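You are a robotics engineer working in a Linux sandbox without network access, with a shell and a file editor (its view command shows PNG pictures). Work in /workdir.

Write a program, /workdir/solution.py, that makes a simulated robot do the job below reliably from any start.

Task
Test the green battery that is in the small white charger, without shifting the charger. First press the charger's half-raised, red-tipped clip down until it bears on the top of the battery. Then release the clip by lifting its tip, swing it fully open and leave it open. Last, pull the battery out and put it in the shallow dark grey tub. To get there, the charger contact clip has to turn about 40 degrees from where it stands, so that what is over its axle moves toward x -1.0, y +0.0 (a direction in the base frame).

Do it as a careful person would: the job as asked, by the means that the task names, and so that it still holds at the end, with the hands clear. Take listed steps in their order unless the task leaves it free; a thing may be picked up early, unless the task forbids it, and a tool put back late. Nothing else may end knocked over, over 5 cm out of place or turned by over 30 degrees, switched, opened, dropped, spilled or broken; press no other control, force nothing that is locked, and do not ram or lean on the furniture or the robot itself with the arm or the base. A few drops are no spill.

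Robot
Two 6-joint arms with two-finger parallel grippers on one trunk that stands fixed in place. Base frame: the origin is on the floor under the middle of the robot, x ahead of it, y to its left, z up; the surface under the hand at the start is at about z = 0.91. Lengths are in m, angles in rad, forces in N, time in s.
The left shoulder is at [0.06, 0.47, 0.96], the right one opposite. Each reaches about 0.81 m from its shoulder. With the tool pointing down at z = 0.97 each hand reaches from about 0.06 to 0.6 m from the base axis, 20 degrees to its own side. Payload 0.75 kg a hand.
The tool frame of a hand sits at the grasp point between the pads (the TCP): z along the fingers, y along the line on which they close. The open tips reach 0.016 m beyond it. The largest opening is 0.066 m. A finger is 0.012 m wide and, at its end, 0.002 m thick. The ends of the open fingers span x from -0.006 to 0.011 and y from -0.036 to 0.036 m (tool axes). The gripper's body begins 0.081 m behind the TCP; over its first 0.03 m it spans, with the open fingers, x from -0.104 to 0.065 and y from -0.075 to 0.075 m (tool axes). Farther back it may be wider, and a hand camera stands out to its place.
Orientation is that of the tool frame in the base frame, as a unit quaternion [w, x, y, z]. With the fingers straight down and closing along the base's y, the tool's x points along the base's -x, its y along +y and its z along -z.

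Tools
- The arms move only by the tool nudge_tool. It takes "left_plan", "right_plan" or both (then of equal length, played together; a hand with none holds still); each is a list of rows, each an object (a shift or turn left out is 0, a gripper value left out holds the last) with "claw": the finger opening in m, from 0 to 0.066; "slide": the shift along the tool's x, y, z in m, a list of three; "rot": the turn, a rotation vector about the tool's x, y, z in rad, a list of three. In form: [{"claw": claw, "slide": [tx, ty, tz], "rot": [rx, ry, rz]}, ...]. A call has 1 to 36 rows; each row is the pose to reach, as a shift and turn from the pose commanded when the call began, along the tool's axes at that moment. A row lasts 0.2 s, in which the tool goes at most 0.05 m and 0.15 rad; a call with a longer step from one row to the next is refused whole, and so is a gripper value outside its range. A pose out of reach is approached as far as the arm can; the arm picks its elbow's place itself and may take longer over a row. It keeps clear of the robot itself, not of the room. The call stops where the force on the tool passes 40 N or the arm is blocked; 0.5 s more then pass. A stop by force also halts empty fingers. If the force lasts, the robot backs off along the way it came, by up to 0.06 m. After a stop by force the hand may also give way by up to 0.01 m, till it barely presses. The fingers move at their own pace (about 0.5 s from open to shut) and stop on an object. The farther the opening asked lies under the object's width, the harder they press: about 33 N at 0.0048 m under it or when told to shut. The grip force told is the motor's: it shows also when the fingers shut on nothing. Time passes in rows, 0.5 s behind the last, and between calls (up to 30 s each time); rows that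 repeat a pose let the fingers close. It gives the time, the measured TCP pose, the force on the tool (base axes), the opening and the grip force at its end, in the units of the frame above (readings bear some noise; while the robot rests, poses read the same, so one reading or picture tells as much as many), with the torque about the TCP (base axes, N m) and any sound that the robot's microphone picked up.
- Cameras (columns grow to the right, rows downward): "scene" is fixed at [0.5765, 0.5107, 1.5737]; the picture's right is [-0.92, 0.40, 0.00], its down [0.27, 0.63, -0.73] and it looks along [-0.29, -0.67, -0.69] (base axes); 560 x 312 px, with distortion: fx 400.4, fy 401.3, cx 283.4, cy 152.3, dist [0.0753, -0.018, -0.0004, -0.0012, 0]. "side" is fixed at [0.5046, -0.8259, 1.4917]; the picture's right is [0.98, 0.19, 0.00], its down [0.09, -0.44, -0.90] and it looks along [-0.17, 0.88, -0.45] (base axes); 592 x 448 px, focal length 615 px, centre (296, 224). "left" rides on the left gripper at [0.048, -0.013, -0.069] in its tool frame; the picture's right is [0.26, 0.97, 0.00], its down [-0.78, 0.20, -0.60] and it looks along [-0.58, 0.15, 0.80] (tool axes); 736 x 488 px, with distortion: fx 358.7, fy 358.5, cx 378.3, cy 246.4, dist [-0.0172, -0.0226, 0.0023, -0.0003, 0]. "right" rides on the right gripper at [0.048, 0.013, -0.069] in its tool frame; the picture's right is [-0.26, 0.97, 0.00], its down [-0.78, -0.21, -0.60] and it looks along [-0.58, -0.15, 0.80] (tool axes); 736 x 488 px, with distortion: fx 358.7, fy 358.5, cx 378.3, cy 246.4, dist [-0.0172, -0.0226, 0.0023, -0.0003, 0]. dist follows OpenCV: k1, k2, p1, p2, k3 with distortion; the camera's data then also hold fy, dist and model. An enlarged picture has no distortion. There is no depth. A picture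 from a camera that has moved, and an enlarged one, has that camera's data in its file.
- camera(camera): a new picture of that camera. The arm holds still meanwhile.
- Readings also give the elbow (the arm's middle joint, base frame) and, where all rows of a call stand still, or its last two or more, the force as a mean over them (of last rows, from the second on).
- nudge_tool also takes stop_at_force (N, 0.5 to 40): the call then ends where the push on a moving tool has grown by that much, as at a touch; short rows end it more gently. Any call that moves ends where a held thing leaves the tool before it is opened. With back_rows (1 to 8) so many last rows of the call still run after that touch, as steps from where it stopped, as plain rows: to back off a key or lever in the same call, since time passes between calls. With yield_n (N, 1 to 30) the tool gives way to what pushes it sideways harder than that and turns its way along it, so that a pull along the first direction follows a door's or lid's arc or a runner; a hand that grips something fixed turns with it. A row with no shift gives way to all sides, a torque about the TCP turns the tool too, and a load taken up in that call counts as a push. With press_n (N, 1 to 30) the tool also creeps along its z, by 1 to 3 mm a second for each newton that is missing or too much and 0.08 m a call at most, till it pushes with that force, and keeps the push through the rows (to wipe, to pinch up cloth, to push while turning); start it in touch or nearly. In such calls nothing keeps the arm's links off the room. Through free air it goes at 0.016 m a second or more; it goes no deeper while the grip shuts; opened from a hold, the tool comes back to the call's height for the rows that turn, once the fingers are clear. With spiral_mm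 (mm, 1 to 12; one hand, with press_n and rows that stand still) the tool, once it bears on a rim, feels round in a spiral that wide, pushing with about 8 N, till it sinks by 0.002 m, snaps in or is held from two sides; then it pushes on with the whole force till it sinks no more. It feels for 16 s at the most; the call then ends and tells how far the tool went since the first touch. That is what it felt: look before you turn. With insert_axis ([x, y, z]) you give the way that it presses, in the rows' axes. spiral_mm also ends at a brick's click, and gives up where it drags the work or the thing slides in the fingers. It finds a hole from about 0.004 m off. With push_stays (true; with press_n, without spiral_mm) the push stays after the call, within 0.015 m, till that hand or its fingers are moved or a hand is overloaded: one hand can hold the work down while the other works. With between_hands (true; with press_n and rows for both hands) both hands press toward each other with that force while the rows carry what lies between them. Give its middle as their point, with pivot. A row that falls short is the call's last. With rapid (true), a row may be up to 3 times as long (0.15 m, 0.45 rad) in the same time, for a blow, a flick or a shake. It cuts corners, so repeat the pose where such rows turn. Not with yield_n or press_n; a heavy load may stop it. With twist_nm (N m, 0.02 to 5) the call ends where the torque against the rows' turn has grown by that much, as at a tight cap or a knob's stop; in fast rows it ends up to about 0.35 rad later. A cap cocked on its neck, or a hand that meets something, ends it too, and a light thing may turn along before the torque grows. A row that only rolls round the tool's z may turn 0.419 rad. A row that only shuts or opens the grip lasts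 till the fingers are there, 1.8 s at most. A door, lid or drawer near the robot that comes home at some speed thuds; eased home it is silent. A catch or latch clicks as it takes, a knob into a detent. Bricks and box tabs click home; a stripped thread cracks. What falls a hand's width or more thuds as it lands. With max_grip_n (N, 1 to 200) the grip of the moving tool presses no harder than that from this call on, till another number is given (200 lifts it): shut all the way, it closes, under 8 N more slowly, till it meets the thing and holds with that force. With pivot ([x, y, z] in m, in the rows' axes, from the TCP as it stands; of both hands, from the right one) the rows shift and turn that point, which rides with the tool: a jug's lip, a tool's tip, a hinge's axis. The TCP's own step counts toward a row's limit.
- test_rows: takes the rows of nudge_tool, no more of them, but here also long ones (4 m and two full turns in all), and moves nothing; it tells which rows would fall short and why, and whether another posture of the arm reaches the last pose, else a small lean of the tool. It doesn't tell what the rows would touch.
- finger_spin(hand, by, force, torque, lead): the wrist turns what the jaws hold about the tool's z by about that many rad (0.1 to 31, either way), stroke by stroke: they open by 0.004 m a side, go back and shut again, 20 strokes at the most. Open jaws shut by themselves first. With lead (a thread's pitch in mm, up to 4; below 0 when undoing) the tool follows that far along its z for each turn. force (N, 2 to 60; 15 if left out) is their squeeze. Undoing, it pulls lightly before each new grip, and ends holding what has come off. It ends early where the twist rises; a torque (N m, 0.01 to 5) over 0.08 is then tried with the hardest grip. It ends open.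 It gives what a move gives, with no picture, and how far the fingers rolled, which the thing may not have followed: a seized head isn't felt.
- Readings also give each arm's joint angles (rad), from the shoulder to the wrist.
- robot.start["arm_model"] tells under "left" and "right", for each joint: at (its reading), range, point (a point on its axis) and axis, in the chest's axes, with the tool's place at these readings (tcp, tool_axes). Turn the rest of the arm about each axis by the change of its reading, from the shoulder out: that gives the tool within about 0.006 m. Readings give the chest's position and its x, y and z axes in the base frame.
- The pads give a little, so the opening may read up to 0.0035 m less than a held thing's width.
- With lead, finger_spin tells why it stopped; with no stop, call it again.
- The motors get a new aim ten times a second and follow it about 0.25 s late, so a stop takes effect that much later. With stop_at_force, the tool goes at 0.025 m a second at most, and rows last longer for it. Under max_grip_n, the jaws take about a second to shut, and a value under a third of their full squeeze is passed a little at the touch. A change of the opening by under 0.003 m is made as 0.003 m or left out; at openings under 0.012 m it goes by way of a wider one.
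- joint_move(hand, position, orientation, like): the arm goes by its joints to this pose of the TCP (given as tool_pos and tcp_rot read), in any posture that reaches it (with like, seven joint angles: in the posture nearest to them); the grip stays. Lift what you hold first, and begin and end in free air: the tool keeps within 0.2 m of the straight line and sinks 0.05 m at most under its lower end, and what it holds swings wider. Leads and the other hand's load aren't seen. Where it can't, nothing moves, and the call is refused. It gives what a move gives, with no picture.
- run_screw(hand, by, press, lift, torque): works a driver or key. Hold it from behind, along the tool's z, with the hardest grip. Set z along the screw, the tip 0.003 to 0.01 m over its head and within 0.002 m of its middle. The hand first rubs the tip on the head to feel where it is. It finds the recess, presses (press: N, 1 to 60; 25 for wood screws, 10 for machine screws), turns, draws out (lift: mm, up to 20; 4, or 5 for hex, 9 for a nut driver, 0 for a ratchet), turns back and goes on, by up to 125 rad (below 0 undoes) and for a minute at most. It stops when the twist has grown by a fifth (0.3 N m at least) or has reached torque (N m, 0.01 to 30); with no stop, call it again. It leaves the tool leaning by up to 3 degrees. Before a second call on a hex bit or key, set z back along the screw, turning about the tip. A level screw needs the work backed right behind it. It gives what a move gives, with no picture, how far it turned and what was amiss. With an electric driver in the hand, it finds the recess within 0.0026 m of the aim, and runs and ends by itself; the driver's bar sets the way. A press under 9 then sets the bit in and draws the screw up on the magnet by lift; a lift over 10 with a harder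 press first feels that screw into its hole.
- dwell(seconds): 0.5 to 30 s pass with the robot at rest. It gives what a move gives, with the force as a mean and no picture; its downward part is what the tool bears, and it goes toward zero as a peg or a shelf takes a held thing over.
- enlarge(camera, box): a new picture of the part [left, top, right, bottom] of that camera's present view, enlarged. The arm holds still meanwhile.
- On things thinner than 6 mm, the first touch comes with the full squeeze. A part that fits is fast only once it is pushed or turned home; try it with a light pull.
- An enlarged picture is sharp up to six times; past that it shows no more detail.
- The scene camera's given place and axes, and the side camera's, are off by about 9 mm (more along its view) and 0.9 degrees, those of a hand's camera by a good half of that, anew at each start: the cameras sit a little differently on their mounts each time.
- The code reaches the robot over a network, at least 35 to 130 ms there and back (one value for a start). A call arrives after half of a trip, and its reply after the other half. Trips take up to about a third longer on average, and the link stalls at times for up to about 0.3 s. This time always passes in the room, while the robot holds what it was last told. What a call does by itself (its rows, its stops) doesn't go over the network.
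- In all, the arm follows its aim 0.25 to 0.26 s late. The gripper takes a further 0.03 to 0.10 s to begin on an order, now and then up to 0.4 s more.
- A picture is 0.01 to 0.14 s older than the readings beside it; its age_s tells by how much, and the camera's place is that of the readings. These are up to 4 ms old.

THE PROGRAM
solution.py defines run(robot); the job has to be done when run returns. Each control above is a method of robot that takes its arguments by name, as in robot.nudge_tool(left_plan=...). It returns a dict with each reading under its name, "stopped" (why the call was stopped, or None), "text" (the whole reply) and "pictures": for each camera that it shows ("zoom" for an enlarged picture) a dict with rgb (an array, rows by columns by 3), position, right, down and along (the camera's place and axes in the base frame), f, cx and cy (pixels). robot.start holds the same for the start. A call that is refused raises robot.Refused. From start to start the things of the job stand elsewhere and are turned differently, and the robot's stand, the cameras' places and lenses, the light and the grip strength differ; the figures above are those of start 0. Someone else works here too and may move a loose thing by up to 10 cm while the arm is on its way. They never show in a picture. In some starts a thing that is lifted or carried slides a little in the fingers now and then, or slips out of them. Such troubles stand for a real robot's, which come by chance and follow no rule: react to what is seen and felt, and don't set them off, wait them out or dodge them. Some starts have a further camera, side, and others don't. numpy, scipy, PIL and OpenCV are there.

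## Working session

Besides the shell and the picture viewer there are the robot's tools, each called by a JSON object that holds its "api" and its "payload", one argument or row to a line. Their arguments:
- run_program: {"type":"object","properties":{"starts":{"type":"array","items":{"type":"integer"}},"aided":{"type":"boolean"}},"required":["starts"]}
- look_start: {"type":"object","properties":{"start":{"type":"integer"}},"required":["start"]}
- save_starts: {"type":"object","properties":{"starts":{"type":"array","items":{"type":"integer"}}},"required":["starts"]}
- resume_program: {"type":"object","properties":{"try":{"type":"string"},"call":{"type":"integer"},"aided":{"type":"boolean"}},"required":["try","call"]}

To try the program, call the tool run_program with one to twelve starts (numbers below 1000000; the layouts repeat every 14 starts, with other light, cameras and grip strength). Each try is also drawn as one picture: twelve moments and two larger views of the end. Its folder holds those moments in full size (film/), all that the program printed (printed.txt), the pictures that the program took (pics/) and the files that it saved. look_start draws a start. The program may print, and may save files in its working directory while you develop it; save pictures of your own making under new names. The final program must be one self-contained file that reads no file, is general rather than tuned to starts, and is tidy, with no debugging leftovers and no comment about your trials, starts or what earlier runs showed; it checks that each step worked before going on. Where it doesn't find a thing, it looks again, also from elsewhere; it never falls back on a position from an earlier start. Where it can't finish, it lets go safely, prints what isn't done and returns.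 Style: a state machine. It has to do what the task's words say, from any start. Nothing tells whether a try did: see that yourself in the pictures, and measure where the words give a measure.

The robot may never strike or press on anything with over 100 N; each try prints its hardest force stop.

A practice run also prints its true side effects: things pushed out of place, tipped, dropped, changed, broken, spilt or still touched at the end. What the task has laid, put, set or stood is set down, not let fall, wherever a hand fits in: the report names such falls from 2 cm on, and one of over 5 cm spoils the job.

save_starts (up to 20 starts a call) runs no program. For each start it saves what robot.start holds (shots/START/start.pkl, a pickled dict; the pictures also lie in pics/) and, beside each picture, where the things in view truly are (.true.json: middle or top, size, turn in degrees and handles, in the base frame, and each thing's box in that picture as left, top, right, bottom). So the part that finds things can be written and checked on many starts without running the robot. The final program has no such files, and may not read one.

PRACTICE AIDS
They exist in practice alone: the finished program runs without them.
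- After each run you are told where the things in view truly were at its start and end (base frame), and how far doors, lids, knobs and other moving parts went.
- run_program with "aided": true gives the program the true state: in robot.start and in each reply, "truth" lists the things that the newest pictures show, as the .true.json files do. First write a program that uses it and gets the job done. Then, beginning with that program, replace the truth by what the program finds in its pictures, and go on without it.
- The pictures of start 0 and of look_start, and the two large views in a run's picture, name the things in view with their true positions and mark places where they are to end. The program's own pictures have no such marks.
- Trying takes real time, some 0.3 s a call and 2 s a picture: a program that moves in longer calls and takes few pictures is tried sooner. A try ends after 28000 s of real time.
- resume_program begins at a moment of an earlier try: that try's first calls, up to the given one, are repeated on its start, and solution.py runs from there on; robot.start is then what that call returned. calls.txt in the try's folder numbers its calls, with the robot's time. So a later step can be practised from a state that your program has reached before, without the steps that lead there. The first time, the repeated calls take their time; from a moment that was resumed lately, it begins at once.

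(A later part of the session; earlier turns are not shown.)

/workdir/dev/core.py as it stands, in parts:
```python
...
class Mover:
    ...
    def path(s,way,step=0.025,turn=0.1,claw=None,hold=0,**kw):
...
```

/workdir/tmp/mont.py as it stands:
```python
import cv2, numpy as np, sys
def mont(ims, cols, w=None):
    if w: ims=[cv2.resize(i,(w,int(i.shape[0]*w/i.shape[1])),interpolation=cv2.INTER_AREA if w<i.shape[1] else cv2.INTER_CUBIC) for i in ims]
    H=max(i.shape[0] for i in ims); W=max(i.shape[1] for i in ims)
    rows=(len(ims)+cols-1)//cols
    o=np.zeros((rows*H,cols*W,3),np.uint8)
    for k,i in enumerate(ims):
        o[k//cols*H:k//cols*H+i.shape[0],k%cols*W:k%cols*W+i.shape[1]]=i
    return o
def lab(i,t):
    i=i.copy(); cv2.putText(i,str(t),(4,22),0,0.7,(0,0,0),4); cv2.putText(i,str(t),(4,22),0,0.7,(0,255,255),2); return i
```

View /workdir/tmp/a.png

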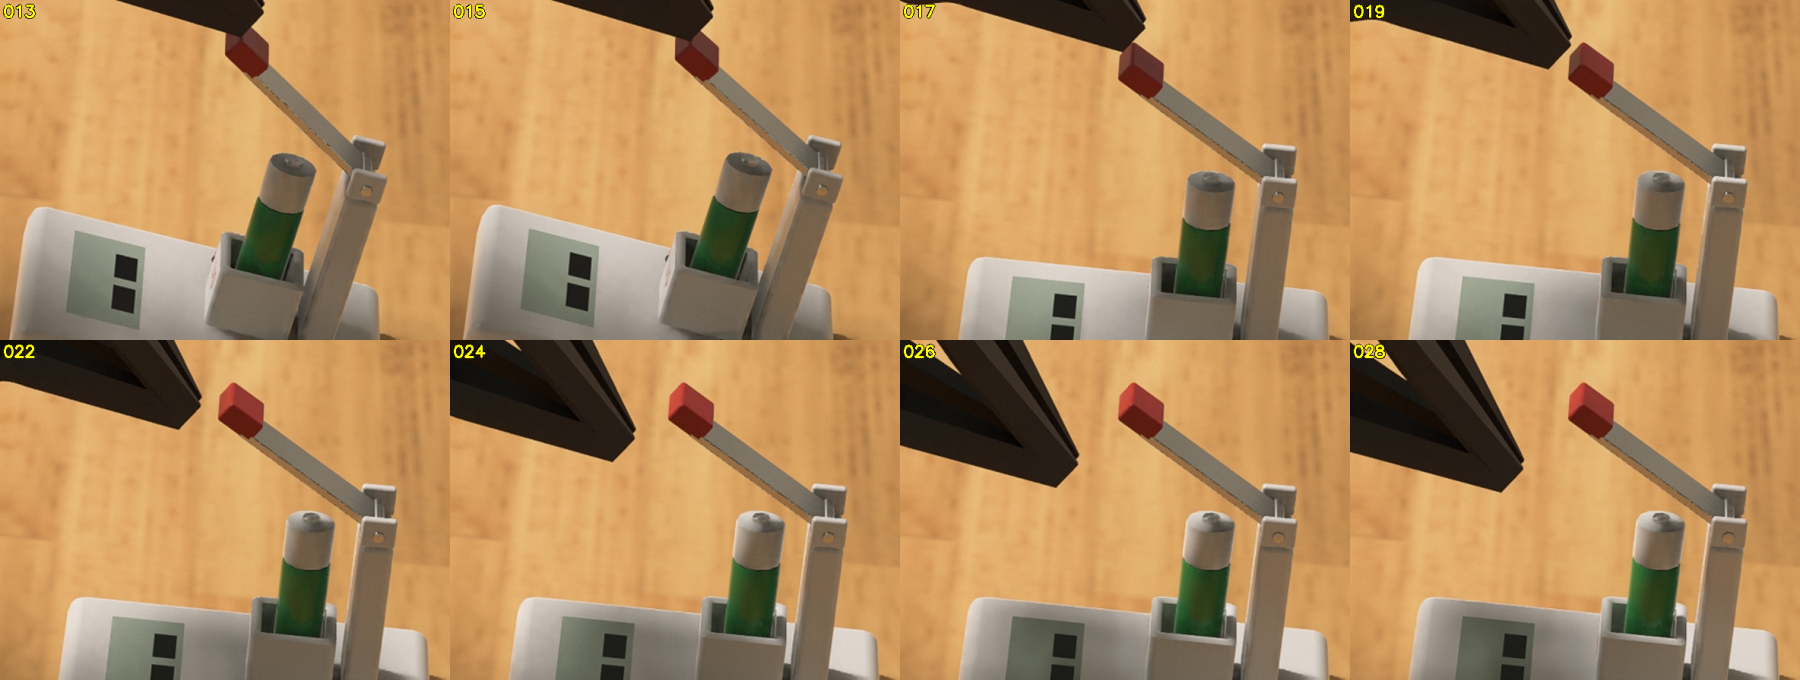

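```bash
cd /workdir
grep -A1 "to \[0.5[56]" runs/008_start0/printed.txt | cut -c1-150 | head -8; python3 -c "
import sys,glob; sys.path.insert(0,'tmp')
from mont import *
f=sorted(glob.glob('runs/010_start0/pics/*left.png'))[-4:]+sorted(glob.glob('runs/010_start0/pics/*right.png'))[1:]
print(f)
cv2.imwrite('tmp/a.png',mont([lab(cv2.imread(x),x[-13:-4]) for x in f[:1]+f[2:]],3,640))
"
```

```text
t=32.6 to [0.551  0.16   1.0376] err [ 0.  -1.  -0.5] dq [ 1.  3.  0. -4.  3.  2. -4.] F [-14.4, 10.4, -1.8] w 0.0029 0.1 
   truth ('clip', 100.0) ('tery', [0.538, 0.16, 0.956], 0, 90.0) ('rger', [0.525, 0.16, 0.949], 0, -90.0)
['runs/010_start0/pics/048_left.png', 'runs/010_start0/pics/051_left.png', 'runs/010_start0/pics/064_left.png', 'runs/010_start0/pics/067_left.png', 'runs/010_start0/pics/075_right.png', 'runs/010_start0/pics/078_right.png', 'runs/010_start0/pics/080_right.png']
```

View /workdir/tmp/a.png

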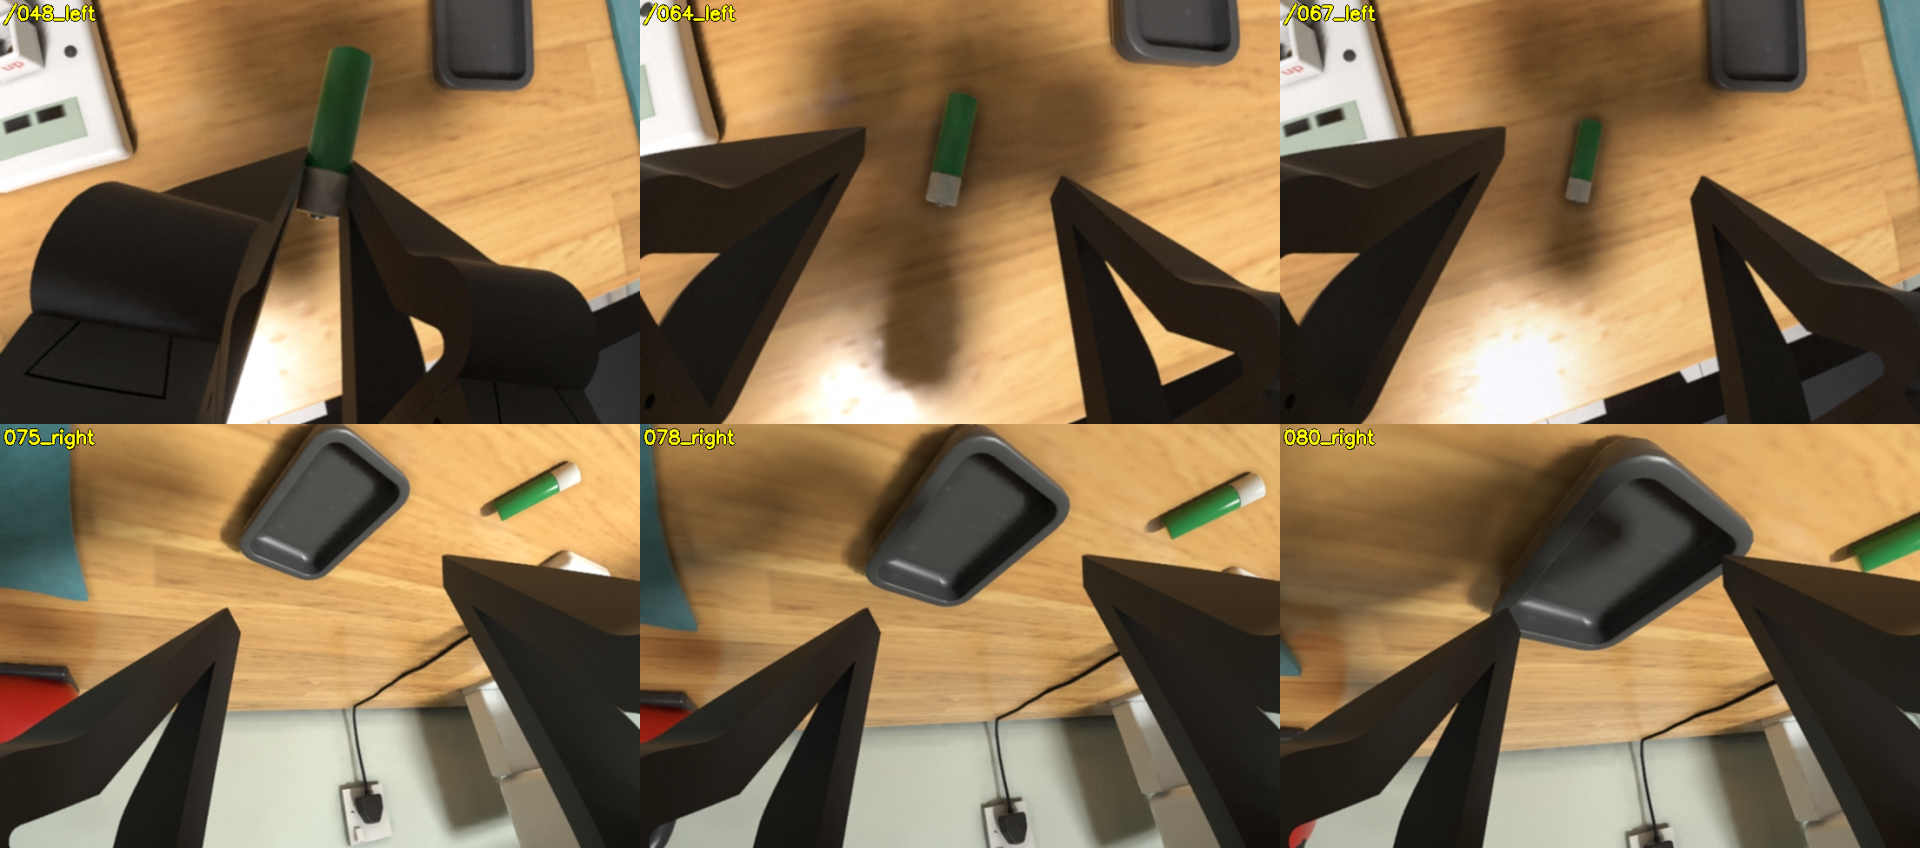

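```bash
cd /workdir; grep -ho '{"name": "battery tub", "centre[^}]*}' shots/*/pics/*.true.json | sed 's/, "box.*//' | sort | uniq | head -20; python3 -c "
import sys,glob; sys.path.insert(0,'tmp')
from mont import *
a=cv2.imread('runs/010_start0/pics/001_zoom.png'); b=cv2.imread('runs/010_start0/pics/080_right.png')[0:300,200:600]
cv2.imwrite('tmp/a.png',mont([a,b],2,800))"
```

```text
{"name": "battery tub", "centre": [0.356, 0.077, 0.92], "size": [0.09, 0.06, 0.02], "yaw": 129.0, "tilt": 0, "foot_top_z": [0.91, 0.93]
{"name": "battery tub", "centre": [0.356, 0.077, 0.92], "size": [0.09, 0.06, 0.02], "yaw": 129.0, "tilt": 0, "foot_top_z": [0.91, 0.93]}
{"name": "battery tub", "centre": [0.365, -0.224, 0.92], "size": [0.09, 0.06, 0.02], "yaw": 118.0, "tilt": 0, "foot_top_z": [0.91, 0.93]
{"name": "battery tub", "centre": [0.4, 0.014, 0.92], "size": [0.09, 0.06, 0.02], "yaw": 71.0, "tilt": 0, "foot_top_z": [0.91, 0.93]
{"name": "battery tub", "centre": [0.4, 0.014, 0.92], "size": [0.09, 0.06, 0.02], "yaw": 71.0, "tilt": 0, "foot_top_z": [0.91, 0.93]}
{"name": "battery tub", "centre": [0.402, -0.09, 0.92], "size": [0.09, 0.06, 0.02], "yaw": 5.0, "tilt": 0, "foot_top_z": [0.91, 0.93]
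{"name": "battery tub", "centre": [0.407, -0.036, 0.92], "size": [0.09, 0.06, 0.02], "yaw": 94.0, "tilt": 0, "foot_top_z": [0.91, 0.93]
{"name": "battery tub", "centre": [0.407, -0.036, 0.92], "size": [0.09, 0.06, 0.02], "yaw": 94.0, "tilt": 0, "foot_top_z": [0.91, 0.93]}
{"name": "battery tub", "centre": [0.408, -0.194, 0.92], "size": [0.09, 0.06, 0.02], "yaw": 18.0, "tilt": 0, "foot_top_z": [0.91, 0.93]
{"name": "battery tub", "centre": [0.43, -0.189, 0.92], "size": [0.09, 0.06, 0.02], "yaw": -108.0, "tilt": 0, "foot_top_z": [0.91, 0.93]
{"name": "battery tub", "centre": [0.462, -0.019, 0.92], "size": [0.09, 0.06, 0.02], "yaw": -20.0, "tilt": 0, "foot_top_z": [0.91, 0.93]
{"name": "battery tub", "centre": [0.506, 0.048, 0.92], "size": [0.09, 0.06, 0.02], "yaw": -20.0, "tilt": 0, "foot_top_z": [0.91, 0.93]
{"name": "battery tub", "centre": [0.506, 0.048, 0.92], "size": [0.09, 0.06, 0.02], "yaw": -20.0, "tilt": 0, "foot_top_z": [0.91, 0.93]}
{"name": "battery tub", "centre": [0.512, -0.154, 0.92], "size": [0.09, 0.06, 0.02], "yaw": -105.0, "tilt": 0, "foot_top_z": [0.91, 0.93]
{"name": "battery tub", "centre": [0.512, -0.154, 0.92], "size": [0.09, 0.06, 0.02], "yaw": -105.0, "tilt": 0, "foot_top_z": [0.91, 0.93]}
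{"name": "battery tub", "centre": [0.513, -0.193, 0.92], "size": [0.09, 0.06, 0.02], "yaw": -113.0, "tilt": 0, "foot_top_z": [0.91, 0.93]
{"name": "battery tub", "centre": [0.513, -0.193, 0.92], "size": [0.09, 0.06, 0.02], "yaw": -113.0, "tilt": 0, "foot_top_z": [0.91, 0.93]}
{"name": "battery tub", "centre": [0.543, -0.03, 0.92], "size": [0.09, 0.06, 0.02], "yaw": -25.0, "tilt": 0, "foot_top_z": [0.91, 0.93]
{"name": "battery tub", "centre": [0.543, -0.03, 0.92], "size": [0.09, 0.06, 0.02], "yaw": -25.0, "tilt": 0, "foot_top_z": [0.91, 0.93]}
```

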